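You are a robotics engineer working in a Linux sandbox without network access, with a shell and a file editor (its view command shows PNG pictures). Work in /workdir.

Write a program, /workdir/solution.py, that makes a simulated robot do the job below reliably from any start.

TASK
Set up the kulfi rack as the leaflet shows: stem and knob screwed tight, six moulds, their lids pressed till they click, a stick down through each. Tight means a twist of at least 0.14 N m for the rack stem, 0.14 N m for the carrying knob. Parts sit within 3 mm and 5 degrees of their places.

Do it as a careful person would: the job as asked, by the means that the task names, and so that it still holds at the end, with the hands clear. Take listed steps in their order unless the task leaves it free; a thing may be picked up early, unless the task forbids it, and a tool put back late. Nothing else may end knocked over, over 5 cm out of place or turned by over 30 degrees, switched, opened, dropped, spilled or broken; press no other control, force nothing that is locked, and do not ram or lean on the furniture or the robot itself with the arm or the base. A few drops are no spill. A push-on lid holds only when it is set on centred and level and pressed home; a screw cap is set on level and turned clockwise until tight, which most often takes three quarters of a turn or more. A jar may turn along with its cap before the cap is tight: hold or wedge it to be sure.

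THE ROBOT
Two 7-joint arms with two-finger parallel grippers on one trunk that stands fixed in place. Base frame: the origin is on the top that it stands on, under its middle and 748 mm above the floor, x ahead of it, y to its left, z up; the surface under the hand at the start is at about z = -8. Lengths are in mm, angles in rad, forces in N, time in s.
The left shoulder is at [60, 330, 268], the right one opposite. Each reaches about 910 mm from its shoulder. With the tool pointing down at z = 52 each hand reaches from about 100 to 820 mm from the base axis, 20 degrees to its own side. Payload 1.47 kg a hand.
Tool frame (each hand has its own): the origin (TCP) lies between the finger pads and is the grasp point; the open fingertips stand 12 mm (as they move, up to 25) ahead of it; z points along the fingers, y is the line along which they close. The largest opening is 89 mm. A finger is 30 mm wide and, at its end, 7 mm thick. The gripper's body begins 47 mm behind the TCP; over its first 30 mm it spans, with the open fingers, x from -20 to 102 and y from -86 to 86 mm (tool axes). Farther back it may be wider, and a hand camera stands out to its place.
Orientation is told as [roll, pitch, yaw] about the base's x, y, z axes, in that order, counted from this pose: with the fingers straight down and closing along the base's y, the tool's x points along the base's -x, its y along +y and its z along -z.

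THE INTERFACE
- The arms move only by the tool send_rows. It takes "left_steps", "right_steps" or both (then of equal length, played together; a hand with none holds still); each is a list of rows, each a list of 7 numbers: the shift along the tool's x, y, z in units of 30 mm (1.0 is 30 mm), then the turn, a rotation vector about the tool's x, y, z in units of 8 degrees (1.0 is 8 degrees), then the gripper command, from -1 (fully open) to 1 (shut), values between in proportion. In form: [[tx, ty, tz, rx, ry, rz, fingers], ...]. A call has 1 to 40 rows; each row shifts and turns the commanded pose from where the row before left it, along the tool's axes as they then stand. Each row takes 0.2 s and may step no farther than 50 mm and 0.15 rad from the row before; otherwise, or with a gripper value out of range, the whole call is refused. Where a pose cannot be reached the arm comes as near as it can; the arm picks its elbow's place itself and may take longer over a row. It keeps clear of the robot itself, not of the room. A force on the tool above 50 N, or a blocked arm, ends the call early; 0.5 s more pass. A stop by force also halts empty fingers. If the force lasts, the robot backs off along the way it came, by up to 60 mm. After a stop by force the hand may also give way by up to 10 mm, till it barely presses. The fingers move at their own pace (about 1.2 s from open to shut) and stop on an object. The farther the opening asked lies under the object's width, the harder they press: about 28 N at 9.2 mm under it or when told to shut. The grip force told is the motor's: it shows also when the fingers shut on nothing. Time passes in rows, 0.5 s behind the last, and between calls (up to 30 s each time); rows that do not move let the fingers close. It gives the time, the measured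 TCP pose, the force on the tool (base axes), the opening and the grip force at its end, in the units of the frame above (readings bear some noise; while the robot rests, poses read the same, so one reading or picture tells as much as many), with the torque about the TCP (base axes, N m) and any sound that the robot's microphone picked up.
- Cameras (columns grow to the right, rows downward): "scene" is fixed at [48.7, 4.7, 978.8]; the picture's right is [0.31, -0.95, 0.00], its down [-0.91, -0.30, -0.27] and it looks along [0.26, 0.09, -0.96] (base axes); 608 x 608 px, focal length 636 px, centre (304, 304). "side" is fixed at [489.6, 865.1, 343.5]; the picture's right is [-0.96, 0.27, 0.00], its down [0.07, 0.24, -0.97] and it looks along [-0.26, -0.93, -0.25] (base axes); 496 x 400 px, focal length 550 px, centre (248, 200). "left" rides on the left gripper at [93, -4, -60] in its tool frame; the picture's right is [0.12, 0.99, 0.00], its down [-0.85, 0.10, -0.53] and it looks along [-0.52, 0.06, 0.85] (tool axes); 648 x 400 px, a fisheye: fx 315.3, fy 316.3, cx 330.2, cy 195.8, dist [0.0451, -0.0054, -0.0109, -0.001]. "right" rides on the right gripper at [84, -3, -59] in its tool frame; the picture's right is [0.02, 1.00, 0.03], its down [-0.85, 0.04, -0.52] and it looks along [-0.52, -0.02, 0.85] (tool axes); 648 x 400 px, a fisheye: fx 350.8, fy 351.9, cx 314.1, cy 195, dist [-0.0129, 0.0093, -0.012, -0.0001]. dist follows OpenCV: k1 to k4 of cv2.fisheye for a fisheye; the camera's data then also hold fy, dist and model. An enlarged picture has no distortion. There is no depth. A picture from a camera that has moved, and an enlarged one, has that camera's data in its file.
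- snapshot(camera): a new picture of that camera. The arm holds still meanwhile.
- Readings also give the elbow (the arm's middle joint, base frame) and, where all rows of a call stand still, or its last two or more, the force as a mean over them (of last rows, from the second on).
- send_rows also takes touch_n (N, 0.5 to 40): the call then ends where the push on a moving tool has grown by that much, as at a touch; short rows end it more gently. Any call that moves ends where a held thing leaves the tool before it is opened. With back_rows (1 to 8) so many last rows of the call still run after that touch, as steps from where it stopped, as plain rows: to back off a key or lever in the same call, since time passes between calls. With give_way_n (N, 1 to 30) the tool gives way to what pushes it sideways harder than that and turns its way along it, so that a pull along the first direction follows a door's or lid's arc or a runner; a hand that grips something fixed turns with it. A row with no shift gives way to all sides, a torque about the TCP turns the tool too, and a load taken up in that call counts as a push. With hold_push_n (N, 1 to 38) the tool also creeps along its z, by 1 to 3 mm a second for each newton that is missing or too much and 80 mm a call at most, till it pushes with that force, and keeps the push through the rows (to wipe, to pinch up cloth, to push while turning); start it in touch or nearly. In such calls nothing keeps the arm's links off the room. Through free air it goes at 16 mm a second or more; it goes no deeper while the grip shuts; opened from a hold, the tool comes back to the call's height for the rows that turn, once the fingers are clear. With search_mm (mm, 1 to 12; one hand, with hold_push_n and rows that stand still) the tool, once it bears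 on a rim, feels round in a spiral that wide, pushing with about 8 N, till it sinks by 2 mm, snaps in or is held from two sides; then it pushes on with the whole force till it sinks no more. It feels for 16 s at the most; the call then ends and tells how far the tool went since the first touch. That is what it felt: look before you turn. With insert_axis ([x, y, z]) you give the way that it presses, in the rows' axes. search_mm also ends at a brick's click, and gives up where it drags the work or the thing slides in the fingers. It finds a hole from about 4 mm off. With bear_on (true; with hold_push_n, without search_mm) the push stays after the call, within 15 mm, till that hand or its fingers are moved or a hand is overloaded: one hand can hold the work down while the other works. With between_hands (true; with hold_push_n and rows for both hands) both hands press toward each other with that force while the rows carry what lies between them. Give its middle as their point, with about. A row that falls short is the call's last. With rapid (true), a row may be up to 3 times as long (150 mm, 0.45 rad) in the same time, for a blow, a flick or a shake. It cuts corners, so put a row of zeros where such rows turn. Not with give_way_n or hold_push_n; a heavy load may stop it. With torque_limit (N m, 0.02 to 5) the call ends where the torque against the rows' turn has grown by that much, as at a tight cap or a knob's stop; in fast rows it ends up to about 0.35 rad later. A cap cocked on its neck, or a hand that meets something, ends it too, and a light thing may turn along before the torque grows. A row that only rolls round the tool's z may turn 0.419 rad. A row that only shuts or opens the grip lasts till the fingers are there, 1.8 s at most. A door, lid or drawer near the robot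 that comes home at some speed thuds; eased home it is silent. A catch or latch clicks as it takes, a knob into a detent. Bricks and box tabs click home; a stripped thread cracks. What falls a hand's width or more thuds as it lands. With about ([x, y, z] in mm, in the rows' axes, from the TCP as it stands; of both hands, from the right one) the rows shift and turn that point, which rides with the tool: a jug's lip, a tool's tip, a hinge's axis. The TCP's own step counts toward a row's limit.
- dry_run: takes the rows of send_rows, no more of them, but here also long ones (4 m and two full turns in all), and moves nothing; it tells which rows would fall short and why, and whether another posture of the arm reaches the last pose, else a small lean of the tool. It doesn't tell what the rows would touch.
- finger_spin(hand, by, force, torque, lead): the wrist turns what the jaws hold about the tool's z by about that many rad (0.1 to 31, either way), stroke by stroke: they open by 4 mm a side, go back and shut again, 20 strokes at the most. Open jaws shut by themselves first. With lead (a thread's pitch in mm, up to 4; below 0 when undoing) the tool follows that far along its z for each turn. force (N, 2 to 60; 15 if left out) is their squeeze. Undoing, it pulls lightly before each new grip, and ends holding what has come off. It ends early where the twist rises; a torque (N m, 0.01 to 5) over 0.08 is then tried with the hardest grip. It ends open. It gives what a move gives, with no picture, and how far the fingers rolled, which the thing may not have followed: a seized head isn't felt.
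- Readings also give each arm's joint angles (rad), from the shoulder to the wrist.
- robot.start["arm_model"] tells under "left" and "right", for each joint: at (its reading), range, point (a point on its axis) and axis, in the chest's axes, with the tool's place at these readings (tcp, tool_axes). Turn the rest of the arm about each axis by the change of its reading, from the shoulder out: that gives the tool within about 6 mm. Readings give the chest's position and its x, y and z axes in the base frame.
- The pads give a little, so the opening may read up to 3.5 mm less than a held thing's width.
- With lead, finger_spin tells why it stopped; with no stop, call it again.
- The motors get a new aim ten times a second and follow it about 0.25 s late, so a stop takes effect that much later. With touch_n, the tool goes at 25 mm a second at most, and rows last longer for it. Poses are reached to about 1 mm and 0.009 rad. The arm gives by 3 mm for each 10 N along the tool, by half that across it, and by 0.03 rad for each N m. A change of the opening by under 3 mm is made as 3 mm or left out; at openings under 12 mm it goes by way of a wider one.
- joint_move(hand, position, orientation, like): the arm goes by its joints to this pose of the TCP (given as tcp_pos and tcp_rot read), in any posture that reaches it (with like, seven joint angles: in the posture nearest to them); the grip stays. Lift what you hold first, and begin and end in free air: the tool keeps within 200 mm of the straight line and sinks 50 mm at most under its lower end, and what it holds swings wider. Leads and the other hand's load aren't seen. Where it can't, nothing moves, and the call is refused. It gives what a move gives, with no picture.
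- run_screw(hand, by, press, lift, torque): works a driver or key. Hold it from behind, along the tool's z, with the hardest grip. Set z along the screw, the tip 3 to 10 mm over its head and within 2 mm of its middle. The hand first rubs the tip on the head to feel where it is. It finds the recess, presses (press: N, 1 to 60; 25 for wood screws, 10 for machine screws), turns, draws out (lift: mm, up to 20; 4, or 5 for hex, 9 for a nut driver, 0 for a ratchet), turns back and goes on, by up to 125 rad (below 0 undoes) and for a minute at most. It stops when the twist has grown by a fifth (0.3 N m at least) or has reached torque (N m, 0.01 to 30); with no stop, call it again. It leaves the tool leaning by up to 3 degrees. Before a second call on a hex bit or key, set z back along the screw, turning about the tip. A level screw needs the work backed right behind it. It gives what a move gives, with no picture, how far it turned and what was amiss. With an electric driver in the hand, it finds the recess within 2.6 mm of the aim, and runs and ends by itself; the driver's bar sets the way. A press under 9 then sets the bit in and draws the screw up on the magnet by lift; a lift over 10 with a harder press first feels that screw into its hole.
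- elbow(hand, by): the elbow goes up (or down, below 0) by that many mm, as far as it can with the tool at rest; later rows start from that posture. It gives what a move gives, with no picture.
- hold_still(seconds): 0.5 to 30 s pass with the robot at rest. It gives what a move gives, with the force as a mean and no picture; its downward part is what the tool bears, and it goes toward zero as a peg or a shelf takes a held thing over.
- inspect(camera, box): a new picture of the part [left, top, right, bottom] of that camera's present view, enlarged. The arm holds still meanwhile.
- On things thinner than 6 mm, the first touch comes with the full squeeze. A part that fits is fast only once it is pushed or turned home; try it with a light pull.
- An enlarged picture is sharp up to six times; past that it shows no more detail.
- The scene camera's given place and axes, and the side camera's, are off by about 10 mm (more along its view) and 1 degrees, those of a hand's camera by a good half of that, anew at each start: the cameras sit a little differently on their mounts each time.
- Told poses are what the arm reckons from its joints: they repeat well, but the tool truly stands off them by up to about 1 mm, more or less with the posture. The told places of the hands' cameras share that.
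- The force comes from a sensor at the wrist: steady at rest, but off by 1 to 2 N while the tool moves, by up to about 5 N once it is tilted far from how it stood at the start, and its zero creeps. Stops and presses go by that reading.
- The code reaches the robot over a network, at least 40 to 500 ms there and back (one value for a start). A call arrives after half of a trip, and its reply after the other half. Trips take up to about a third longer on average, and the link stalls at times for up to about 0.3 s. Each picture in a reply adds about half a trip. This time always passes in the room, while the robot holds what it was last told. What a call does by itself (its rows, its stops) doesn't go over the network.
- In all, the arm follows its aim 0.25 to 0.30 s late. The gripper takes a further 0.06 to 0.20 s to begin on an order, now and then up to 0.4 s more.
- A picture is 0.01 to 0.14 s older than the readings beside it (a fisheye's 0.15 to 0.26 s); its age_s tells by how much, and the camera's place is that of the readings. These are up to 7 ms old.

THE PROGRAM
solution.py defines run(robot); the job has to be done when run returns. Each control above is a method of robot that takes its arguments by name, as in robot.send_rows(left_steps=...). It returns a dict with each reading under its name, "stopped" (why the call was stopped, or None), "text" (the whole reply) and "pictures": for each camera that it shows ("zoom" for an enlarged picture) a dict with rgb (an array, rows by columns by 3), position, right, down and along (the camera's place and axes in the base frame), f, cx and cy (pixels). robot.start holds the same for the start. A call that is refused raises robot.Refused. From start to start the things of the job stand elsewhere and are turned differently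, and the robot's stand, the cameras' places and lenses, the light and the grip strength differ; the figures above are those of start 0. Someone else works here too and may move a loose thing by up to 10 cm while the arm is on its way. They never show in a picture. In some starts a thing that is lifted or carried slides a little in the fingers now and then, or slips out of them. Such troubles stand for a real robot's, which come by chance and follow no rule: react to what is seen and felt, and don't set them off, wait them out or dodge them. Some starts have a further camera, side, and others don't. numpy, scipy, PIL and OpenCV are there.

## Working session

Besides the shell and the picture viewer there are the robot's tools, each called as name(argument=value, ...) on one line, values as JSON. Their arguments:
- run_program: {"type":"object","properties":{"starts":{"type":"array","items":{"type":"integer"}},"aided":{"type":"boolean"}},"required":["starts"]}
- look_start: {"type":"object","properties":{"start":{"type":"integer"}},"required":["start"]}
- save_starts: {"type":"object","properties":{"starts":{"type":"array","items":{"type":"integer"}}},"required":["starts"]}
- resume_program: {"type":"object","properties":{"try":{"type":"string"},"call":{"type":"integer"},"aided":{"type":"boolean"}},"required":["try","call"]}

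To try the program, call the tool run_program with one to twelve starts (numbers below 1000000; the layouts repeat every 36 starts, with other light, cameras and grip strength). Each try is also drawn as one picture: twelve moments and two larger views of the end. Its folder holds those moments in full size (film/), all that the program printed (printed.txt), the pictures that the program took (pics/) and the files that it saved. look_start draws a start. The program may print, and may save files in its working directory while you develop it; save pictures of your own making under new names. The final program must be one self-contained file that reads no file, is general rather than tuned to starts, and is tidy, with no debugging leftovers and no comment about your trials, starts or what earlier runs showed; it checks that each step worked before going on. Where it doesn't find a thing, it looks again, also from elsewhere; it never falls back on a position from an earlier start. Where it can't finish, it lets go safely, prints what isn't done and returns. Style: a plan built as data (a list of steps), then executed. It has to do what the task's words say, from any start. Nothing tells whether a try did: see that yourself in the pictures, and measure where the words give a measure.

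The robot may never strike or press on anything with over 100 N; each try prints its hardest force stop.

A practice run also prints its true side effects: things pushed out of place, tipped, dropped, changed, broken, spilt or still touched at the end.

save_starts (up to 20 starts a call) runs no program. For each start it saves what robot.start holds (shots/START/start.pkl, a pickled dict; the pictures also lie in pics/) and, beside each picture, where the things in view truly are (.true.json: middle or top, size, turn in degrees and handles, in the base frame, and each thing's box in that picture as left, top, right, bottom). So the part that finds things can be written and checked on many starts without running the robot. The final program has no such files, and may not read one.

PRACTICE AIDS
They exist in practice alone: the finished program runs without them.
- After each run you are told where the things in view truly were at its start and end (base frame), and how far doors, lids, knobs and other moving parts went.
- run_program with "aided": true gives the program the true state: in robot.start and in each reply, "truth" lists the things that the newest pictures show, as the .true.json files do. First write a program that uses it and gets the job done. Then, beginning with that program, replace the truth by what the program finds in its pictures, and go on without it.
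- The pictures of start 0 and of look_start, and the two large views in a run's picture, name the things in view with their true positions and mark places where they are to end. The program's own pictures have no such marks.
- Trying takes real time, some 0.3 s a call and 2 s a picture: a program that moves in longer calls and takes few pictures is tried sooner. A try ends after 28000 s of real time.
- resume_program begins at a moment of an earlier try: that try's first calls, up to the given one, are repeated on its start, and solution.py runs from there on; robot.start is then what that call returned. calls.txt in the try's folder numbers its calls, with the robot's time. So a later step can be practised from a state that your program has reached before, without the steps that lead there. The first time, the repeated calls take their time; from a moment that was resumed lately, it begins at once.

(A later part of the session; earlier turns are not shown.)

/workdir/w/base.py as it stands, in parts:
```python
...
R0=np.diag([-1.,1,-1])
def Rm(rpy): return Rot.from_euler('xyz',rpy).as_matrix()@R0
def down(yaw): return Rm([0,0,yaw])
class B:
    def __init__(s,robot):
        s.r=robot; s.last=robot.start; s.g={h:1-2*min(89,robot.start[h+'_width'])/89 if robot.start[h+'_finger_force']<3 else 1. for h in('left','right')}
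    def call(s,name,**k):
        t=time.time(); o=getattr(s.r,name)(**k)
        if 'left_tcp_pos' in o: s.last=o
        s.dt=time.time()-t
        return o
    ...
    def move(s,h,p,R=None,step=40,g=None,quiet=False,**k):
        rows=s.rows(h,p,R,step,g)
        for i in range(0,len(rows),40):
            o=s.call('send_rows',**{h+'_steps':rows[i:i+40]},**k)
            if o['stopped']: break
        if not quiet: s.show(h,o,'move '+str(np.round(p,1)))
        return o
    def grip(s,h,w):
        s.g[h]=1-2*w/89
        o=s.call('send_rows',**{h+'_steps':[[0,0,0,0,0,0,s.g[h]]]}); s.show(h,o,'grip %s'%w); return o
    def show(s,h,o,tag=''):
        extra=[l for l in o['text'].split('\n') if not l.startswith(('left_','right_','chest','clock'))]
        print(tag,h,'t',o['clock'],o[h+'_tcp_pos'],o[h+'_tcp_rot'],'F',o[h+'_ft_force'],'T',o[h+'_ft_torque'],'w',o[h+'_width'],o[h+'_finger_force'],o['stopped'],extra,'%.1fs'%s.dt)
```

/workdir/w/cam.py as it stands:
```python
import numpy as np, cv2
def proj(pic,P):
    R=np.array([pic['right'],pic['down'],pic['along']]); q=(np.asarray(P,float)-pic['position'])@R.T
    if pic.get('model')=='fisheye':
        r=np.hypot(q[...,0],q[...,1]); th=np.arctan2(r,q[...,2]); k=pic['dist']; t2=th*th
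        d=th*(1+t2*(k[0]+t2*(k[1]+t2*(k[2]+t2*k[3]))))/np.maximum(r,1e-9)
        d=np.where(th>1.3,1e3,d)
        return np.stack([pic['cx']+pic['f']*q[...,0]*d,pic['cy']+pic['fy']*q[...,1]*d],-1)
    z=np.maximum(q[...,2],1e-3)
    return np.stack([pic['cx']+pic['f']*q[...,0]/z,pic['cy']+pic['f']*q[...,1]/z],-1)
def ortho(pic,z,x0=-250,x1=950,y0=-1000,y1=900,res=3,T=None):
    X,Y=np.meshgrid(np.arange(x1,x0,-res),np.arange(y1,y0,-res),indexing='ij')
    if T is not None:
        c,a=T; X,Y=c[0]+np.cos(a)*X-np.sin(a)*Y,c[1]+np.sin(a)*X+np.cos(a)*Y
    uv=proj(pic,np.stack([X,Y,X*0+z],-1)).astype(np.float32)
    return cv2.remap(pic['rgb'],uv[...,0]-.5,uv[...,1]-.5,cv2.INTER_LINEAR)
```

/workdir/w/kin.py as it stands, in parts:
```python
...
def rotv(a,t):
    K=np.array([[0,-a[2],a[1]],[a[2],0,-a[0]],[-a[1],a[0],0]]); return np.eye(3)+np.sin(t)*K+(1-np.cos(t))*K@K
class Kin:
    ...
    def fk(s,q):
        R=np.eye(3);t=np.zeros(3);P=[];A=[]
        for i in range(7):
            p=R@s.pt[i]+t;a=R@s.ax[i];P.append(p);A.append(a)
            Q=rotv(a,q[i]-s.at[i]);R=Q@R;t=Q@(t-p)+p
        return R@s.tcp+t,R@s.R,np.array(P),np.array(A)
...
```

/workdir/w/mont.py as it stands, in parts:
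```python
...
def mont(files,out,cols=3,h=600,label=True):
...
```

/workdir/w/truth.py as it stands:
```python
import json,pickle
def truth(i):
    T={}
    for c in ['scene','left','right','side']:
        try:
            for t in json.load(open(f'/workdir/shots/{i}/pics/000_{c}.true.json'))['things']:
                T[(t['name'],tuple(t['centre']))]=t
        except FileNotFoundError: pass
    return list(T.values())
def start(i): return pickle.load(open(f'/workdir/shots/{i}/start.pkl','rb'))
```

run_program(starts=[12])

```text
start 12: the program crashed; ended at 0 s after 0 calls; force stops 0; side effects: none; picture: runs/004_start12/film.png
truly, at the start (base frame, mm): mould rack middle [242.0, -173.0, 36.0], turned -13.0 degrees; kulfi mould middle [221.0, 12.0, 44.0], turned -108.0 degrees; bamboo stick middle [478.0, -189.0, 76.0], turned 99.0 degrees; kulfi mould middle [155.0, 54.0, 44.0], turned -21.0 degrees; bamboo stick middle [470.0, -140.0, 76.0], turned 99.0 degrees; kulfi mould middle [66.0, -190.0, 37.0], turned -119.0 degrees; bamboo stick middle [462.0, -87.0, 76.0], turned 121.0 degrees; kulfi mould middle [228.0, 107.0, 44.0], turned -176.0 degrees; bamboo stick middle [456.0, -41.0, 76.0], turned 99.0 degrees; kulfi mould middle [385.0, -197.0, 44.0], turned -30.0 degrees; bamboo stick middle [446.0, 6.0, 76.0], turned 99.0 degrees; kulfi mould middle [337.0, 115.0, 44.0], turned 56.0 degrees; bamboo stick middle [435.0, 57.0, 76.0], turned 101.0 degrees; rack stem middle [493.0, -287.0, 66.0], turned -38.0 degrees; carrying knob middle [406.0, -117.0, 19.0], turned 6.0 degrees; mould lid middle [88.0, -437.0, 3.0], turned 165.0 degrees
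truly, at the end (base frame, mm): mould rack middle [242.0, -173.0, 36.0], turned -13.0 degrees; kulfi mould middle [221.0, 12.0, 44.0], turned -108.0 degrees; bamboo stick middle [478.0, -189.0, 76.0], turned 99.0 degrees; kulfi mould middle [155.0, 54.0, 44.0], turned -21.0 degrees; bamboo stick middle [470.0, -140.0, 76.0], turned 99.0 degrees; kulfi mould middle [66.0, -190.0, 37.0], turned -119.0 degrees; bamboo stick middle [462.0, -87.0, 76.0], turned 121.0 degrees; kulfi mould middle [228.0, 107.0, 44.0], turned -176.0 degrees; bamboo stick middle [456.0, -41.0, 76.0], turned 99.0 degrees; kulfi mould middle [385.0, -197.0, 44.0], turned -30.0 degrees; bamboo stick middle [446.0, 6.0, 76.0], turned 99.0 degrees; kulfi mould middle [337.0, 115.0, 44.0], turned 56.0 degrees; bamboo stick middle [435.0, 57.0, 76.0], turned 101.0 degrees; rack stem middle [493.0, -287.0, 66.0], turned -38.0 degrees; carrying knob middle [406.0, -117.0, 19.0], turned 6.0 degrees; mould lid middle [88.0, -437.0, 3.0], turned 165.0 degrees
Traceback (most recent call last):
  File "solution.py", line 69, in run
    h='left'; rec(h,'start')
              ~~~^^^^^^^^^^^
  File "solution.py", line 68, in rec
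    log.append((h,tag,q,b.pose(h))); print(tag,h,o['clock'],o[h+'_tcp_pos'],o[h+'_tcp_rot'],'fkerr',np.round(p-b.pose(h)[0],1),q,o[h+'_elbow'],o['stopped'],'%.1f'%b.dt)
                                                                                                                                                                   ^^^^
AttributeError: 'B' object has no attribute 'dt'
```

```bash
cd /workdir; cut -c1-330 $(ls -d runs/* | tail -1)/printed.txt
```

```text
Traceback (most recent call last):
  File "solution.py", line 69, in run
    h='left'; rec(h,'start')
              ~~~^^^^^^^^^^^
  File "solution.py", line 68, in rec
    log.append((h,tag,q,b.pose(h))); print(tag,h,o['clock'],o[h+'_tcp_pos'],o[h+'_tcp_rot'],'fkerr',np.round(p-b.pose(h)[0],1),q,o[h+'_elbow'],o['stopped'],'%.1f'%b.dt)
                                                                                                                                                                   ^^^^
AttributeError: 'B' object has no attribute 'dt'
```

```bash
cd /workdir; sed -i 's/s.r=robot; s.last/s.dt=0; s.r=robot; s.last/' w/base.py solution.py; echo "    print('.'*2500)" >> /dev/null
```

```text
(no output)
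```

run_program(starts=[12], aided=true)

```text
start 12: the program ran to its end; ended at 106 s after 44 calls; force stops 0; side effects: none; picture: runs/005_start12/film.png
truly, at the start (base frame, mm): mould rack middle [242.0, -173.0, 36.0], turned -13.0 degrees; kulfi mould middle [221.0, 12.0, 44.0], turned -108.0 degrees; bamboo stick middle [478.0, -189.0, 76.0], turned 99.0 degrees; kulfi mould middle [155.0, 54.0, 44.0], turned -21.0 degrees; bamboo stick middle [470.0, -140.0, 76.0], turned 99.0 degrees; kulfi mould middle [66.0, -190.0, 37.0], turned -119.0 degrees; bamboo stick middle [462.0, -87.0, 76.0], turned 121.0 degrees; kulfi mould middle [228.0, 107.0, 44.0], turned -176.0 degrees; bamboo stick middle [456.0, -41.0, 76.0], turned 99.0 degrees; kulfi mould middle [385.0, -197.0, 44.0], turned -30.0 degrees; bamboo stick middle [446.0, 6.0, 76.0], turned 99.0 degrees; kulfi mould middle [337.0, 115.0, 44.0], turned 56.0 degrees; bamboo stick middle [435.0, 57.0, 76.0], turned 101.0 degrees; rack stem middle [493.0, -287.0, 66.0], turned -38.0 degrees; carrying knob middle [406.0, -117.0, 19.0], turned 6.0 degrees; mould lid middle [88.0, -437.0, 3.0], turned 165.0 degrees
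truly, at the end (base frame, mm): mould rack middle [242.0, -173.0, 36.0], turned -13.0 degrees; kulfi mould middle [221.0, 12.0, 44.0], turned -108.0 degrees; bamboo stick middle [478.0, -189.0, 76.0], turned 99.0 degrees; kulfi mould middle [155.0, 54.0, 44.0], turned -21.0 degrees; bamboo stick middle [470.0, -140.0, 76.0], turned 99.0 degrees; kulfi mould middle [66.0, -190.0, 37.0], turned -119.0 degrees; bamboo stick middle [462.0, -87.0, 76.0], turned 121.0 degrees; kulfi mould middle [228.0, 107.0, 44.0], turned -176.0 degrees; bamboo stick middle [456.0, -41.0, 76.0], turned 99.0 degrees; kulfi mould middle [385.0, -197.0, 44.0], turned -30.0 degrees; bamboo stick middle [446.0, 6.0, 76.0], turned 99.0 degrees; kulfi mould middle [337.0, 115.0, 44.0], turned 56.0 degrees; bamboo stick middle [435.0, 57.0, 76.0], turned 101.0 degrees; rack stem middle [493.0, -287.0, 66.0], turned -38.0 degrees; carrying knob middle [406.0, -117.0, 19.0], turned 6.0 degrees; mould lid middle [88.0, -437.0, 3.0], turned 165.0 degrees
 -0.274  0.529  2.073  0.138  1.309 -2.669] [24.1, 303.0, 562.0] None 2.4
y left 83.7 [398.6, 400.1, 298.0] [-0.007, 0.0, -0.002] fkerr [ 0.1 -0.6  0.1] [ 0.517 -0.557 -0.569  2.262 -0.288  1.372 -3.067] [-27.9, 411.9, 540.2] None 1.8
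y left 86.8 [401.6, 100.9, 299.5] [0.0, 0.0, 0.005] fkerr [ 0.3 -0.6  0.1] [ 0.833 -0.234 -0.216  2.075 -0.052  1.295 -2.501] [56.0, 351.1, 565.1] None 2.5
elb left 88.8 [401.8, 100.7, 299.6] [0.0, 0.0, 0.005] fkerr [ 0.1 -0.   0. ] [ 1.981 -0.639 -1.072  2.04  -0.555  1.463 -2.065] [163.9, 453.0, 518.0] None 1.3
elb left 90.5 [401.5, 100.9, 299.9] [0.0, 0.0, 0.003] fkerr [ 0.  -0.5  0.5] [ 1.196 -0.271 -0.534  2.072 -0.141  1.306 -2.424] [71.9, 372.0, 562.0] None 1.4
y left 93.1 [400.4, 298.3, 300.2] [0.002, 0.0, 0.005] fkerr [-0.1  0.  -0.3] [ 0.958 -0.628 -0.658  2.262 -0.374  1.414 -2.677] [7.0, 462.0, 528.9] None 1.8
start right 93.1 [417.1, -486.4, 257.5] [0.0, 0.0, 0.0] fkerr [-0.7 -0.5 -0.1] [-1.281 -0.41   0.757  2.241  0.295  1.222  2.471] [70.9, -240.9, 552.1] None 1.8
y right 94.5 [379.1, -399.4, 300.4] [-0.003, -0.003, 0.0] fkerr [ 0.7  0.2 -0.1] [-1.108 -0.71   0.658  2.299  0.412  1.445  2.51 ] [18.0, -173.0, 517.1] None 1.0
y right 95.9 [380.2, -299.8, 299.7] [-0.002, 0.002, 0.0] fkerr [ 0.4 -0.1  0.2] [-1.    -0.84   0.756  2.293  0.534  1.536  2.681] [-14.0, -149.1, 492.0] None 1.3
y right 97.4 [380.1, -200.6, 300.5] [0.003, 0.003, 0.002] fkerr [-0.3 -0.5 -0.1] [-0.929 -0.906  0.878  2.215  0.653  1.607  2.875] [-33.0, -138.1, 474.9] None 1.2
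y right 99.0 [380.4, -99.8, 300.6] [-0.002, 0.002, 0.0] fkerr [-0.1 -0.7 -0. ] [-1.011 -1.038  1.025  2.047  0.841  1.738  3.011] [-28.9, -104.1, 439.7] None 1.2
y right 100.4 [380.7, -0.4, 300.6] [-0.002, -0.005, -0.004] fkerr [ 0.4 -0.6  0.2] [-1.292 -1.417  0.944  1.787  1.241  2.128  3.063] [21.9, -44.0, 343.0] None 1.1
y right 101.8 [379.7, -101.1, 299.4] [0.009, -0.002, 0.003] fkerr [ 0.1 -0.1  0.3] [-1.299 -1.422  0.888  2.014  1.1    2.096  2.789] [23.1, -44.9, 344.0] None 1.3
y right 103.2 [379.9, -199.9, 299.7] [0.002, 0.001, 0.002] fkerr [ 0.2  0.  -0.1] [-1.365 -1.37   0.855  2.154  0.958  2.016  2.546] [40.9, -48.1, 359.9] None 1.0
y right 104.5 [380.3, -300.0, 300.7] [-0.002, 0.002, -0.002] fkerr [-0.5  0.2 -0.4] [-1.499 -1.281  0.836  2.231  0.85   1.911  2.314] [80.2, -57.0, 385.0] None 1.0
y right 105.9 [379.3, -400.0, 300.2] [-0.002, 0.002, -0.004] fkerr [-0.  -0.1  0.1] [-1.676 -1.129  0.857  2.239  0.77   1.772  2.119] [125.9, -85.0, 425.1] None 1.0
```

```bash
cd /workdir; cut -c1-330 $(ls -d runs/* | tail -1)/printed.txt | sed 's/\[[-0-9., ]*\] fkerr/e/; s/None//; s/  */ /g'
```

```text
start left 0.0 [462.7, 2.8, 308.2] e [-0.4 -0.8 -0.2] [ 0.473 0.14 0.229 1.646 -0.031 1.36 -2.436] [136.2, 278.1, 551.0] 0.0
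still left 1.3 [462.7, 2.9, 308.2] e [-0.4 -0.9 -0.2] [ 0.473 0.14 0.229 1.646 -0.031 1.36 -2.436] [136.2, 278.1, 551.0] 1.0
still left 2.7 [462.7, 2.9, 308.3] e [-0.4 -0.9 -0.3] [ 0.473 0.14 0.229 1.646 -0.031 1.36 -2.436] [136.2, 278.1, 551.0] 1.0
still left 4.1 [462.7, 2.9, 308.2] e [-0.4 -0.9 -0.2] [ 0.473 0.14 0.229 1.646 -0.031 1.36 -2.436] [136.2, 278.1, 551.0] 0.9
updown left 5.5 [462.8, 2.5, 281.2] e [-0.1 0.3 -0.1] [ 0.469 0.143 0.23 1.719 -0.033 1.285 -2.435] [136.9, 278.0, 551.1] 1.0
updown left 6.9 [462.6, 3.1, 308.3] e [-0.1 0.1 -0.1] [ 0.468 0.138 0.232 1.648 -0.031 1.36 -2.436] [135.9, 278.0, 550.9] 1.3
updown left 8.3 [462.6, 3.2, 281.0] e [-0.3 -0.1 0.3] [ 0.466 0.141 0.234 1.721 -0.035 1.285 -2.435] [137.1, 278.0, 551.1] 1.1
updown left 9.7 [462.9, 3.2, 308.4] e [-0.1 0.4 -0.1] [ 0.464 0.138 0.236 1.648 -0.033 1.36 -2.436] [136.1, 277.9, 550.9] 1.1
y left 11.1 [399.1, 100.8, 298.8] e [0.3 0.2 0.6] [ 0.401 -0.243 0.171 2.087 0.044 1.29 -2.587] [38.0, 329.9, 564.8] 1.1
y left 12.5 [400.5, 199.5, 301.3] e [-0.2 0.3 0.1] [ 0.333 -0.391 0.026 2.215 0.012 1.316 -2.787] [0.1, 349.2, 559.0] 1.3
y left 13.9 [399.6, 299.9, 300.5] e [-0. -0.2 -0.4] [ 0.26 -0.471 -0.134 2.276 -0.07 1.34 -2.988] [-22.0, 359.0, 553.1] 1.0
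y left 15.3 [400.5, 399.8, 300.4] e [ 0.1 -0.2 0.5] [ 0.518 -0.553 -0.567 2.253 -0.288 1.374 -3.065] [-26.9, 412.0, 541.1] 1.0
y left 16.8 [399.7, 299.6, 299.7] e [ 0.2 -0. 0.2] [ 0.66 -0.534 -0.449 2.276 -0.232 1.36 -2.824] [-12.1, 413.9, 544.1] 1.2
y left 18.2 [400.3, 199.4, 300.3] e [ 0.1 -0.7 0.2] [ 0.752 -0.41 -0.319 2.211 -0.129 1.326 -2.649] [18.9, 390.9, 557.2] 1.3
y left 19.7 [399.8, 100.4, 299.8] e [-0.2 -0.5 0.7] [ 0.833 -0.243 -0.211 2.082 -0.054 1.293 -2.505] [54.0, 352.1, 565.0] 1.1
slow left 26.5 [400.2, 401.3, 299.3] e [-0.3 -0.4 -0.6] [ 0.648 -0.599 -0.661 2.25 -0.356 1.4 -3.002] [-25.0, 435.0, 533.0] 5.0
slow left 33.5 [401.0, 100.2, 299.4] e [-0.3 0.1 -0.2] [ 0.897 -0.239 -0.272 2.077 -0.065 1.297 -2.492] [58.1, 355.0, 565.1] 5.4
slow left 40.2 [400.4, 400.8, 300.7] e [ 0.1 0.5 -0.2] [ 0.682 -0.614 -0.682 2.244 -0.375 1.41 -2.981] [-24.0, 440.8, 531.2] 5.1
slow left 47.2 [400.9, 98.9, 299.0] e [ 0.3 0.6 -0.1] [ 0.934 -0.237 -0.304 2.073 -0.073 1.299 -2.484] [61.0, 355.8, 565.0] 5.3
like [ 6.030e-01 -2.320e-01 -7.000e-03 2.078e+00 -2.000e-03 1.296e+00
 -2.545e+00]
jm left 48.6 [400.3, 99.7, 299.8] e [-0.2 0.3 -0.2] [ 0.644 -0.229 -0.045 2.075 -0.009 1.299 -2.539] [49.1, 340.9, 564.9] 1.3
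 left t 48.6 [400.3, 99.7, 299.8] [0.0, 0.002, 0.0] F [0.0, -0.1, 0.1] T [0.02, 0.0, -0.01] w 88.7 0.0 [] 1.3s
dn left 51.6 [399.7, 99.9, 199.5] e [-0.1 -0.1 -0.1] [ 0.642 -0.166 -0.044 2.307 -0.01 0.998 -2.538] [63.9, 329.8, 566.1] 2.2
up left 54.6 [399.7, 100.1, 299.9] e [ 0.2 -0.7 1. ] [ 0.639 -0.236 -0.038 2.08 -0.01 1.292 -2.538] [47.0, 341.8, 565.1] 2.2
dn left 57.4 [399.6, 100.1, 200.2] e [-0.1 -0.2 0.1] [ 0.635 -0.161 -0.038 2.297 -0.007 1.012 -2.541] [65.0, 328.9, 565.9] 2.2
up left 60.1 [399.6, 100.1, 300.2] e [ 0.2 -0.4 0.7] [ 0.632 -0.236 -0.033 2.08 -0.007 1.293 -2.541] [47.0, 341.9, 564.9] 2.2
y left 63.3 [400.0, 400.2, 299.3] e [0.3 0.4 0.4] [ 0.52 -0.557 -0.571 2.258 -0.293 1.37 -3.061] [-27.8, 413.1, 540.0] 2.6
y left 66.5 [400.5, 100.5, 300.1] e [ 0.8 0.2 -0.2] [ 0.841 -0.239 -0.222 2.079 -0.056 1.293 -2.499] [55.1, 351.9, 565.0] 2.2
like [-0.089 -0.288 0.6 2.075 0.167 1.31 -2.693]
jm left 68.5 [400.2, 100.9, 300.2] e [ 0.3 0.3 -0.4] [-0.037 -0.279 0.552 2.077 0.154 1.307 -2.684] [22.9, 301.1, 562.2] 1.8
 left t 68.5 [400.2, 100.9, 300.2] [-0.004, 0.002, -0.002] F [-0.2, -0.1, 0.3] T [0.01, -0.02, -0.01] w 88.7 0.1 [] 1.8s
dn left 71.5 [399.9, 100.1, 200.2] e [-0.2 0.4 -0.4] [-0.01 -0.195 0.581 2.299 0.12 1.014 -2.644] [45.8, 301.0, 563.9] 2.0
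up left 75.1 [400.4, 99.0, 300.0] e [0.5 0.2 0.5] [-0.044 -0.278 0.562 2.073 0.155 1.306 -2.681] [23.8, 300.0, 562.1] 2.7
dn left 78.2 [400.2, 99.6, 199.3] e [-0.5 -0.5 -0.1] [-0.019 -0.195 0.592 2.3 0.124 1.009 -2.646] [46.9, 299.8, 563.8] 2.1
up left 81.2 [400.0, 100.6, 301.1] e [-0.1 -0.6 0. ] [-0.003 -0.274 0.529 2.073 0.138 1.309 -2.669] [24.1, 303.0, 562.0] 2.4
y left 83.7 [398.6, 400.1, 298.0] e [ 0.1 -0.6 0.1] [ 0.517 -0.557 -0.569 2.262 -0.288 1.372 -3.067] [-27.9, 411.9, 540.2] 1.8
y left 86.8 [401.6, 100.9, 299.5] e [ 0.3 -0.6 0.1] [ 0.833 -0.234 -0.216 2.075 -0.052 1.295 -2.501] [56.0, 351.1, 565.1] 2.5
elb left 88.8 [401.8, 100.7, 299.6] e [ 0.1 -0. 0. ] [ 1.981 -0.639 -1.072 2.04 -0.555 1.463 -2.065] [163.9, 453.0, 518.0] 1.3
elb left 90.5 [401.5, 100.9, 299.9] e [ 0. -0.5 0.5] [ 1.196 -0.271 -0.534 2.072 -0.141 1.306 -2.424] [71.9, 372.0, 562.0] 1.4
y left 93.1 [400.4, 298.3, 300.2] e [-0.1 0. -0.3] [ 0.958 -0.628 -0.658 2.262 -0.374 1.414 -2.677] [7.0, 462.0, 528.9] 1.8
start right 93.1 [417.1, -486.4, 257.5] e [-0.7 -0.5 -0.1] [-1.281 -0.41 0.757 2.241 0.295 1.222 2.471] [70.9, -240.9, 552.1] 1.8
y right 94.5 [379.1, -399.4, 300.4] e [ 0.7 0.2 -0.1] [-1.108 -0.71 0.658 2.299 0.412 1.445 2.51 ] [18.0, -173.0, 517.1] 1.0
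y right 95.9 [380.2, -299.8, 299.7] e [ 0.4 -0.1 0.2] [-1. -0.84 0.756 2.293 0.534 1.536 2.681] [-14.0, -149.1, 492.0] 1.3
y right 97.4 [380.1, -200.6, 300.5] e [-0.3 -0.5 -0.1] [-0.929 -0.906 0.878 2.215 0.653 1.607 2.875] [-33.0, -138.1, 474.9] 1.2
y right 99.0 [380.4, -99.8, 300.6] e [-0.1 -0.7 -0. ] [-1.011 -1.038 1.025 2.047 0.841 1.738 3.011] [-28.9, -104.1, 439.7] 1.2
y right 100.4 [380.7, -0.4, 300.6] e [ 0.4 -0.6 0.2] [-1.292 -1.417 0.944 1.787 1.241 2.128 3.063] [21.9, -44.0, 343.0] 1.1
y right 101.8 [379.7, -101.1, 299.4] e [ 0.1 -0.1 0.3] [-1.299 -1.422 0.888 2.014 1.1 2.096 2.789] [23.1, -44.9, 344.0] 1.3
y right 103.2 [379.9, -199.9, 299.7] e [ 0.2 0. -0.1] [-1.365 -1.37 0.855 2.154 0.958 2.016 2.546] [40.9, -48.1, 359.9] 1.0
y right 104.5 [380.3, -300.0, 300.7] e [-0.5 0.2 -0.4] [-1.499 -1.281 0.836 2.231 0.85 1.911 2.314] [80.2, -57.0, 385.0] 1.0
y right 105.9 [379.3, -400.0, 300.2] e [-0. -0.1 0.1] [-1.676 -1.129 0.857 2.239 0.77 1.772 2.119] [125.9, -85.0, 425.1] 1.0
```

```bash
cd /workdir/w; cat > armfit.py <<'E'
from truth import *; from cam import *; from mont import mont; from kin import *
np.set_printoptions(suppress=True,precision=2)
s=start(0)
Q0=np.array([0,0,0,3.1416,0,0,0])
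for h in ('right','left'):
    K=Kin(s,h)
    for q4 in (0,2.967):
        p,R,P,A=K.fk([0,0,0,q4,0,0,0]); print(h,q4,p,R.T.round(2).tolist(),P.round(1).tolist(),A.round(2).tolist())
def frames(K,q):
    R=np.eye(3);t=np.zeros(3);F=[(R,t)]
    for i in range(7):
        p=R@K.pt[i]+t;a=R@K.ax[i]
        Q=rotv(a,q[i]-K.at[i]);R=Q@R;t=Q@(t-p)+p;F.append((R,t))
    return F
ims=[]
for i in (18,32,30,10):
    s=start(i); pic=s['pictures']['scene']; im=cv2.resize(pic['rgb'][...,::-1],None,fx=1.5,fy=1.5)
    for h in('left','right'):
        K=Kin(s,h);p,R,P,A=K.fk(s[h+'_joint angles'])
        uv=(proj(pic,np.vstack([P,p]))*1.5).astype(int)
        cv2.polylines(im,[uv],False,(0,0,255),1)
        for j in (1,3,5):
            for k in (-100,-50,50,100):
                cv2.circle(im,tuple((proj(pic,P[j]+k*A[j])*1.5).astype(int)),3,(255,0,0) if k>0 else (0,160,0),-1)
    ims.append(im)
mont(ims,'v.png',2,800)
E
python3 armfit.py
```

```text
right 0 [ -40.79 -329.93 1150.2 ] [[-1.0, -0.0, 0.0], [0.0, -1.0, -0.0], [0.0, -0.0, 1.0]] [[60.2, -330.0, 267.9], [60.2, -330.0, 267.9], [60.2, -330.0, 560.9], [112.7, -329.9, 560.9], [35.3, -330.0, 903.4], [35.3, -330.0, 903.4], [-40.8, -330.0, 1000.4]] [[0.0, 0.0, 1.0], [-0.0, 1.0, 0.0], [0.0, -0.0, 1.0], [-0.0, 1.0, 0.0], [0.0, -0.0, 1.0], [-0.0, 1.0, 0.0], [0.0, -0.0, 1.0]]
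right 2.967 [ 366.25 -329.75    7.32] [[0.98, 0.0, 0.17], [0.0, -1.0, 0.0], [0.17, 0.0, -0.98]] [[60.2, -330.0, 267.9], [60.2, -330.0, 267.9], [60.2, -330.0, 560.9], [112.7, -329.9, 560.9], [248.5, -329.9, 237.2], [248.5, -329.9, 237.2], [340.2, -329.8, 154.8]] [[0.0, 0.0, 1.0], [-0.0, 1.0, 0.0], [0.0, -0.0, 1.0], [-0.0, 1.0, 0.0], [0.17, 0.0, -0.98], [-0.0, 1.0, -0.0], [0.17, 0.0, -0.98]]
left 0 [ -41.21  330.13 1150.21] [[-1.0, -0.0, -0.0], [0.0, -1.0, 0.0], [-0.0, -0.0, 1.0]] [[59.8, 330.0, 267.9], [59.8, 330.0, 267.9], [59.9, 330.0, 560.9], [112.4, 330.0, 560.9], [34.9, 330.0, 903.4], [34.9, 330.0, 903.4], [-41.1, 330.1, 1000.4]] [[0.0, 0.0, -1.0], [-0.0, 1.0, 0.0], [0.0, 0.0, -1.0], [-0.0, 1.0, 0.0], [0.0, -0.0, -1.0], [-0.0, 1.0, 0.0], [0.0, 0.0, -1.0]]
left 2.967 [366.05 330.35   7.29] [[0.98, 0.0, 0.17], [0.0, -1.0, -0.0], [0.17, 0.0, -0.98]] [[59.8, 330.0, 267.9], [59.8, 330.0, 267.9], [59.9, 330.0, 560.9], [112.4, 330.0, 560.9], [248.2, 330.1, 237.1], [248.2, 330.1, 237.1], [339.9, 330.3, 154.8]] [[0.0, 0.0, -1.0], [-0.0, 1.0, 0.0], [0.0, 0.0, -1.0], [-0.0, 1.0, 0.0], [-0.17, -0.0, 0.98], [-0.0, 1.0, 0.0], [-0.17, -0.0, 0.98]]
```

View /workdir/w/v.png

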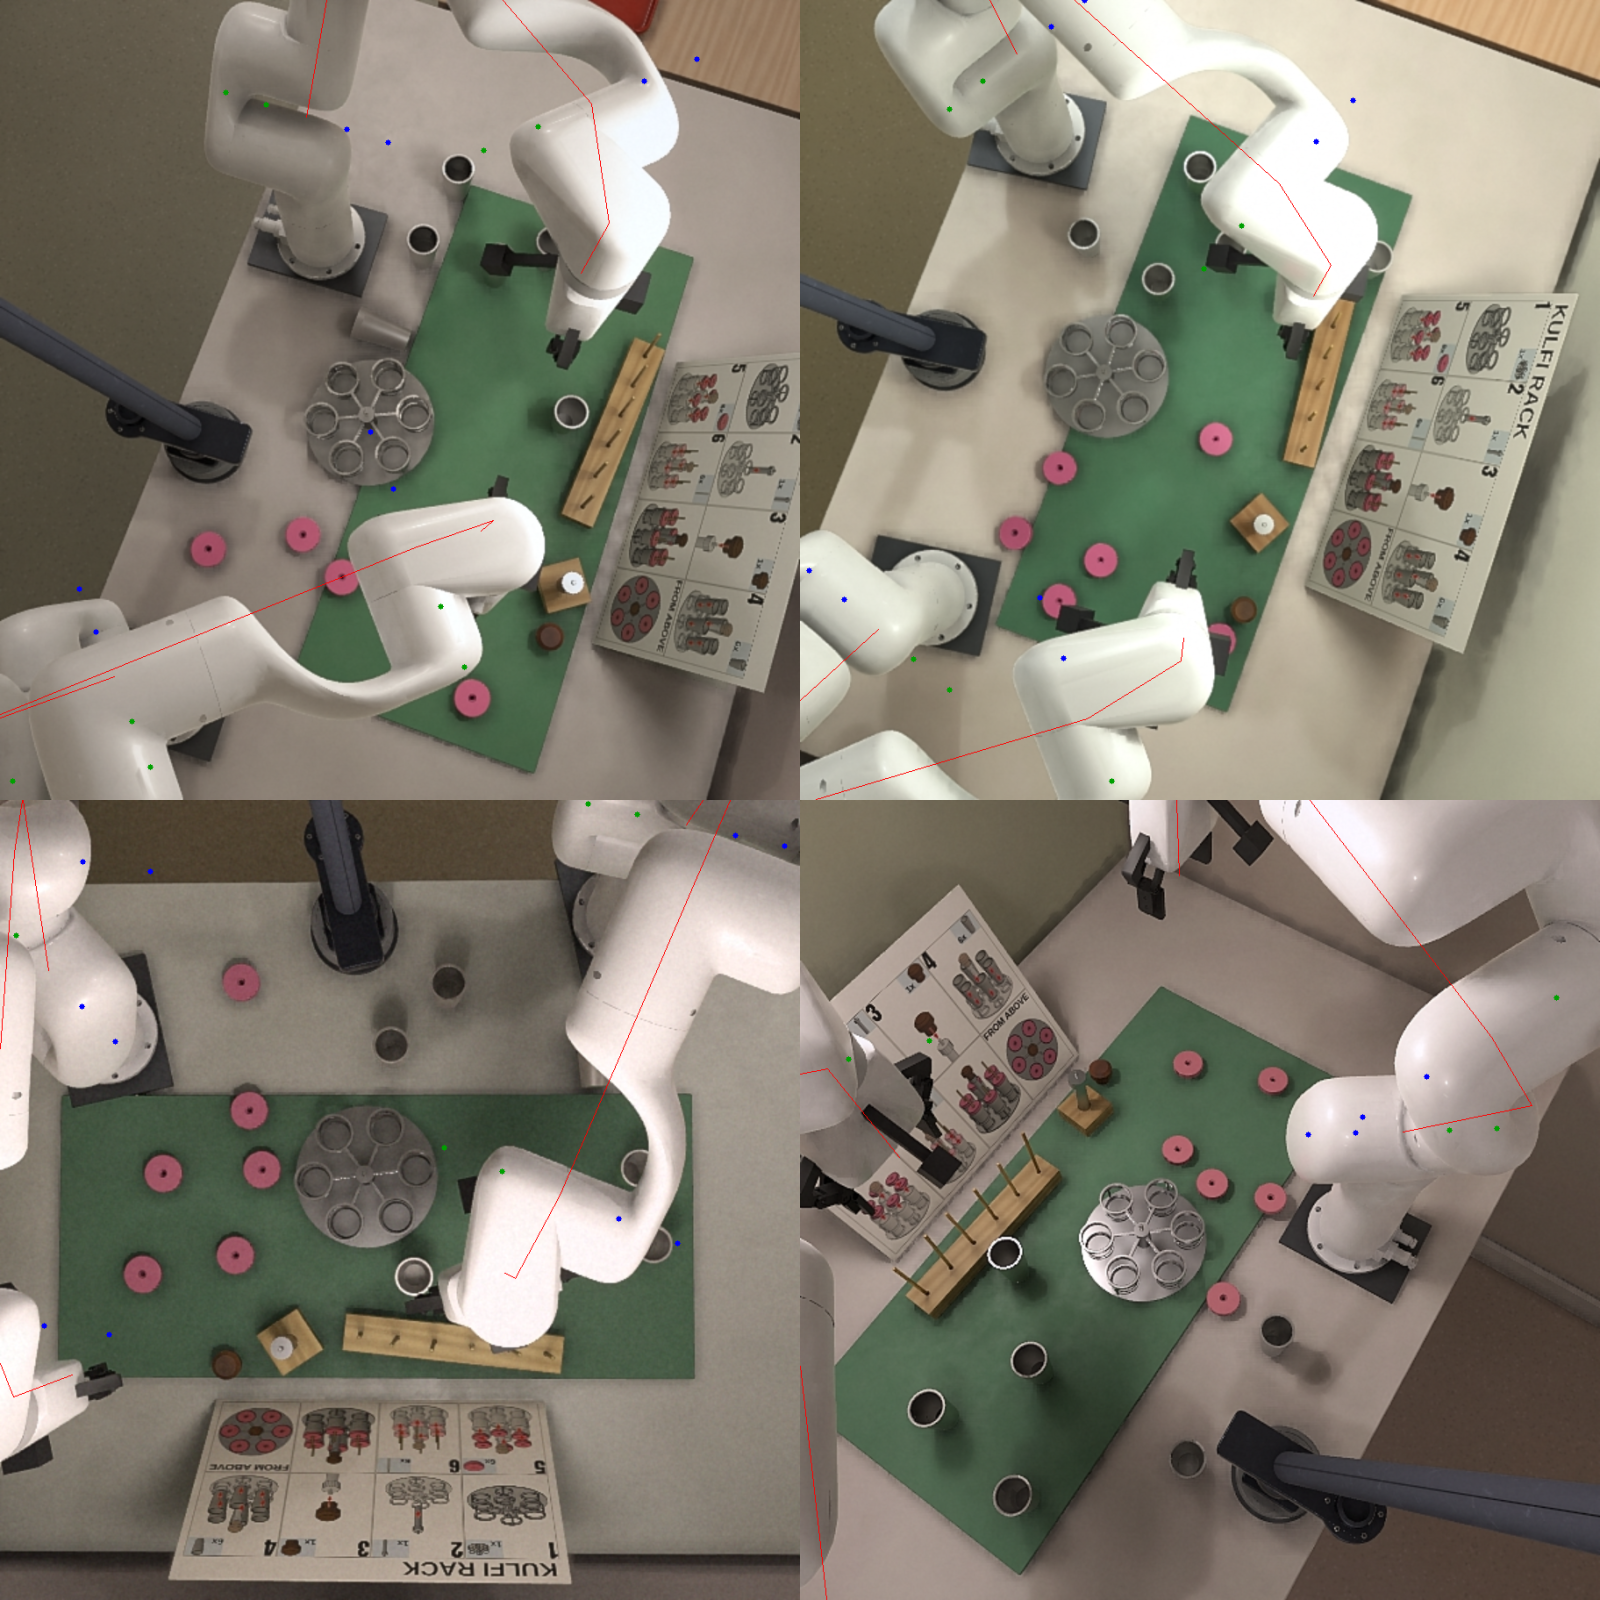

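```bash
cd /workdir; cat >> w/base.py <<'E'
def rpy(R): return [float(x) for x in Rot.from_matrix(R@R0).as_euler('xyz')]
def aim(b,h,campos,target,up):
    """tool pose whose camera stands at campos and looks at target"""
    pic=b.r.start['pictures'][h]; p0=np.array(b.r.start[h+'_tcp_pos']);Rt=Rm(b.r.start[h+'_tcp_rot'])
    C=Rt.T@np.array([pic['right'],pic['down'],pic['along']]).T; c=Rt.T@(pic['position']-p0)
    z=np.array(target,float)-campos; z/=np.linalg.norm(z); x=np.cross(z,up); x/=np.linalg.norm(x)
    R=np.array([x,np.cross(z,x),z]).T@C.T; R=Rot.from_matrix(R).as_matrix()
    return campos-R@c,R
def jm(b,h,p,R,like=None):
    try:
        k={} if like is None else dict(like=[float(x) for x in like])
        o=b.call('joint_move',hand=h,position=[float(x) for x in p],orientation=rpy(R),**k); b.show(h,o,'jm'); print('   q',o[h+'_joint angles']); return True
    except b.r.Refused as e: print('refused',h,p,e); return False
def zoom(b,cam,P,half):
    pic=b.call('snapshot',camera=cam)['pictures'][cam]; uv=proj(pic,np.array(P,float)); r=half*pic['f']/np.linalg.norm(np.array(P)-pic['position'])
    H,W=pic['rgb'].shape[:2]
    try: return b.call('inspect',camera=cam,box=[int(max(0,uv[0]-r)),int(max(0,uv[1]-r)),int(min(W,uv[0]+r)),int(min(H,uv[1]+r))])['pictures']['zoom']
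    except b.r.Refused as e: print('refused',e)
E
cat w/base.py w/kin.py w/cam.py > solution.py; cat >> solution.py <<'E'
def run(robot):
    b=B(robot); log=[]
    K={h:Kin(robot.start,h) for h in('left','right')}
    def keep(tag,pic): log.append((tag,pic,{k:v for k,v in b.last.items() if k.startswith(('left','right'))}))
    def snap(tag,c): keep(tag,b.call('snapshot',camera=c)['pictures'][c])
    b.move('left',[400,100,380],down(0))
    jm(b,'left',[400,560,330],down(1.2))
    b.move('right',[380,-400,330],down(0))
    for q in ([1.15,0.75,0,0.5,0,1.89,1.5],[0.9,0.3,0,1.3,0,1.54,1.5]):
        p,R,_,_=K['right'].fk(q); print(p); jm(b,'right',p,R,q); snap('arm','scene'); snap('arm','side')
    jm(b,'right',[350,-330,250],down(np.pi),[0,-0.5,0,2.4,0,1.2,0]); snap('arm','scene'); snap('arm','side')
    if jm(b,'left',*aim(b,'left',np.array([330,200,450.]),[100,-330,450],[0,0,1])): snap('arm','left')
    if jm(b,'left',*aim(b,'left',np.array([330,200,300.]),[0,0,100],[0,0,1])): snap('mast','left'); keep('mast',zoom(b,'left',[0,0,100],170))
    jm(b,'right',[330,-100,280],down(np.pi/2),[0.7,-0.5,0,2.4,0,1.2,-1])
    if jm(b,'left',*aim(b,'left',np.array([330,200,350.]),[330,-100,350],[0,0,1])):
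        for w in (89,60,45,20,0):
            b.grip('right',w); keep('grip',zoom(b,'left',[330,-100,340],115))
        b.grip('right',45)
        b.move('right',[330,-100,280],down(np.pi)); keep('grip',zoom(b,'left',[330,-100,340],115))
    pickle.dump(log,open('log.pkl','wb'))
    print('.'*2000)
E
```

```text
(no output)
```

run_program(starts=[30], aided=true)

```text
start 30: the program ran to its end; ended at 27 s after 38 calls; force stops 0; side effects: none; picture: runs/006_start30/film.png
truly, at the start (base frame, mm): mould rack middle [306.0, -52.0, 30.0], turned -96.0 degrees; kulfi mould middle [372.0, 264.0, 38.0], turned 63.0 degrees; bamboo stick middle [490.0, -97.0, 66.0], turned 71.0 degrees; kulfi mould middle [107.0, 95.0, 30.0], turned -178.0 degrees; bamboo stick middle [506.0, -59.0, 66.0], turned 71.0 degrees; kulfi mould middle [165.0, 13.0, 30.0], turned -165.0 degrees; bamboo stick middle [520.0, -17.0, 66.0], turned 71.0 degrees; kulfi mould middle [222.0, 254.0, 10.0], turned -49.0 degrees; bamboo stick middle [532.0, 27.0, 66.0], turned 71.0 degrees; kulfi mould middle [438.0, -21.0, 38.0], turned -76.0 degrees; bamboo stick middle [548.0, 73.0, 66.0], turned 71.0 degrees; kulfi mould middle [461.0, 259.0, 38.0], turned 84.0 degrees; bamboo stick middle [561.0, 112.0, 66.0], turned 71.0 degrees; rack stem middle [484.0, -186.0, 57.0], turned -140.0 degrees; carrying knob middle [494.0, -267.0, 15.0], turned -110.0 degrees; mould lid middle [195.0, -176.0, 7.0], turned 65.0 degrees
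truly, at the end (base frame, mm): mould rack middle [306.0, -52.0, 30.0], turned -96.0 degrees; kulfi mould middle [372.0, 264.0, 38.0], turned 63.0 degrees; bamboo stick middle [490.0, -97.0, 66.0], turned 71.0 degrees; kulfi mould middle [107.0, 95.0, 30.0], turned -178.0 degrees; bamboo stick middle [506.0, -59.0, 66.0], turned 71.0 degrees; kulfi mould middle [165.0, 13.0, 30.0], turned -165.0 degrees; bamboo stick middle [520.0, -17.0, 66.0], turned 71.0 degrees; kulfi mould middle [222.0, 254.0, 10.0], turned -49.0 degrees; bamboo stick middle [532.0, 27.0, 66.0], turned 71.0 degrees; kulfi mould middle [438.0, -21.0, 38.0], turned -76.0 degrees; bamboo stick middle [548.0, 73.0, 66.0], turned 71.0 degrees; kulfi mould middle [461.0, 259.0, 38.0], turned 84.0 degrees; bamboo stick middle [561.0, 112.0, 66.0], turned 71.0 degrees; rack stem middle [484.0, -186.0, 57.0], turned -140.0 degrees; carrying knob middle [494.0, -267.0, 15.0], turned -110.0 degrees; mould lid middle [195.0, -176.0, 7.0], turned 65.0 degrees
 0.0 22.1 None ["right joints allow a turn about the tool's z of: [4.363, -4.363]"] 1.0s
grip 45 right t 24.6 [349.9, -330.1, 249.9] [0.003, 0.003, -3.14] F [0.2, 0.5, 0.3] T [-0.07, 0.02, -0.01] w 45.4 0.0 None ["right joints allow a turn about the tool's z of: [4.363, -4.363]"] 1.2s
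move [ 330 -100  280] right t 27.1 [330.6, -101.1, 281.1] [-0.003, -0.003, -3.142] F [0.1, 0.2, 0.2] T [-0.03, 0.01, -0.01] w 45.4 0.1 None ["right joints allow a turn about the tool's z of: [3.142, -3.84]"] 1.8s
................................................................................................................................................................................................................................................................................................................................................................................................................................................................................................................................................................................................................................................................................................................................................................................................................................................................................................................................................................................................................................................................................................................................................................................................................................................................................................................................................................................................................................................................................................................................................................................................................................................................................................................................................................................................................................................................................................................................................................................................................................................................................
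```

```bash
cd /workdir; cut -c1-260 $(ls -d runs/* | tail -1)/printed.txt | sed 's/F \[.*\] w/w/'
```

```text
move [400 100 380] left t 1.6 [400.0, 100.5, 379.8] [0.0, -0.002, 0.0] w 88.9 0.0 None ["left joints allow a turn about the tool's z of: [0.524, -5.76]"] 1.1s
jm left t 3.0 [399.7, 560.8, 330.4] [-0.003, 0.004, 1.201] w 88.9 0.0 None [] 1.1s
   q [-0.099, -0.258, -0.435, 1.988, -0.103, 1.389, -2.443]
move [ 380 -400  330] right t 4.2 [379.9, -399.9, 330.4] [0.0, -0.004, -0.003] w 88.9 0.1 None ["right joints allow a turn about the tool's z of: [1.571, -6.283]"] 0.8s
[311.37924901 231.21803032 381.28522681]
jm right t 7.3 [311.0, 232.0, 379.8] [0.0, 0.005, 2.796] w 88.9 0.0 None [] 2.3s
   q [1.141, 0.75, 0.037, 0.504, -0.031, 1.887, 1.504]
[406.73185552 106.57365221 353.0235249 ]
jm right t 9.2 [406.9, 106.1, 353.1] [-0.005, -0.005, 2.545] w 88.9 0.1 None [] 1.3s
   q [0.922, 0.295, -0.033, 1.309, 0.016, 1.534, 1.487]
jm right t 11.8 [349.4, -330.6, 249.7] [0.003, 0.003, -3.14] w 88.9 0.0 None [] 2.0s
   q [0.003, -0.654, -0.002, 2.552, -0.003, 1.241, 0.002]
refused left [292.82804542 113.09961778 399.12398047] it found no way there; nothing moved
jm left t 13.9 [277.7, 168.4, 211.6] [-1.065, 1.557, -0.478] w 88.9 0.1 None [] 1.5s
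   q [-0.396, 0.386, 0.422, 2.203, 0.63, 1.965, -2.691]
refused right [330, -100, 280] it found no way there; nothing moved
jm left t 16.2 [330.4, 105.6, 298.7] [3.117, 1.103, -1.554] w 88.9 0.2 None [] 1.4s
   q [-0.229, 0.045, 0.113, 2.808, 1.644, 2.033, -2.806]
grip 89 right t 17.0 [349.8, -330.1, 250.0] [0.003, 0.003, -3.14] w 88.9 0.1 None ["right joints allow a turn about the tool's z of: [4.363, -4.363]"] 0.5s
grip 60 right t 18.3 [349.9, -330.1, 249.9] [0.003, 0.003, -3.14] w 60.1 0.0 None ["right joints allow a turn about the tool's z of: [4.363, -4.363]"] 0.8s
grip 45 right t 19.9 [349.9, -330.1, 250.0] [0.003, 0.003, -3.14] w 44.6 0.0 None ["right joints allow a turn about the tool's z of: [4.363, -4.363]"] 1.1s
grip 20 right t 21.5 [349.9, -330.1, 250.0] [0.003, 0.003, -3.14] w 20.2 0.1 None ["right joints allow a turn about the tool's z of: [4.363, -4.363]"] 1.1s
grip 0 right t 22.8 [349.9, -330.1, 249.9] [0.003, 0.003, -3.14] w 0.0 22.1 None ["right joints allow a turn about the tool's z of: [4.363, -4.363]"] 1.0s
grip 45 right t 24.6 [349.9, -330.1, 249.9] [0.003, 0.003, -3.14] w 45.4 0.0 None ["right joints allow a turn about the tool's z of: [4.363, -4.363]"] 1.2s
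move [ 330 -100  280] right t 27.1 [330.6, -101.1, 281.1] [-0.003, -0.003, -3.142] w 45.4 0.1 None ["right joints allow a turn about the tool's z of: [3.142, -3.84]"] 1.8s
....................................................................................................................................................................................................................................................................
```

```bash
cd /workdir/w; cat > armfit.py <<'E'
from truth import *; from cam import *; from mont import mont; from kin import *
import sys
S=[(0,0,0,-220,66),(0,0,0,-150,55),(1,0,0,-95,54),(1,0,65,-50,50),(1,0,75,0,52),(2,0,0,0,52),(2,0,0,70,52),(2,0,0,140,54),
(3,0,0,190,52),(3,25,-60,240,50),(3,52,-85,293,52),(4,52,0,293,52),(4,-25,0,380,52),(4,-25,0,450,50),
(5,-25,0,495,48),(5,-25,-55,535,36),(5,-25,-80,580,36),(5,-25,-65,635,48),(6,-25,0,635,48),(6,-101,0,630,48),(6,-101,0,690,44),(6,-101,0,740,42)]
def frames(K,q):
    R=np.eye(3);t=np.zeros(3);F=[(R,t)]
    for i in range(7):
        p=R@K.pt[i]+t;a=R@K.ax[i]
        Q=rotv(a,q[i]-K.at[i]);R=Q@R;t=Q@(t-p)+p;F.append((R,t))
    return F
def draw(pic,st,rd,k=1.3):
    im=cv2.resize(pic['rgb'][...,::-1],None,fx=k,fy=k)
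    for h in('left','right'):
        K=Kin(st,h);F0=frames(K,np.zeros(7));F=frames(K,rd[h+'_joint angles'])
        for l,x,y,z,r in S:
            p=K.pt[0]+[x,y if h=='right' else -y,z]; p=F0[l][0].T@(p-F0[l][1]); p=F[l][0]@p+F[l][1]
            d=p-pic['position']
            if d@pic['along']<80: continue
            u=np.cross(d,[.1,.2,1]);u/=np.linalg.norm(u);v=np.cross(d,u);v/=np.linalg.norm(v);a=np.linspace(0,6.3,40)[:,None]
            cv2.polylines(im,[(proj(pic,p+r*(u*np.cos(a)+v*np.sin(a)))*k).astype(int)],True,[(0,0,255),(255,0,0),(0,140,0)][l%3],1)
    return im
if __name__=='__main__':
    L=pickle.load(open('../runs/006_start30/log.pkl','rb'));st=start(30)
    ims=[draw(L[i][1],st,L[i][2]) for i in (0,2,4,1,3,5)]
    mont(ims,'v.png',3,520)
    mont([L[i][1]['rgb'][...,::-1] for i in (7,8,10,12,13)],'v2.png',3,520)
E
python3 armfit.py
```

```text
(no output)
```

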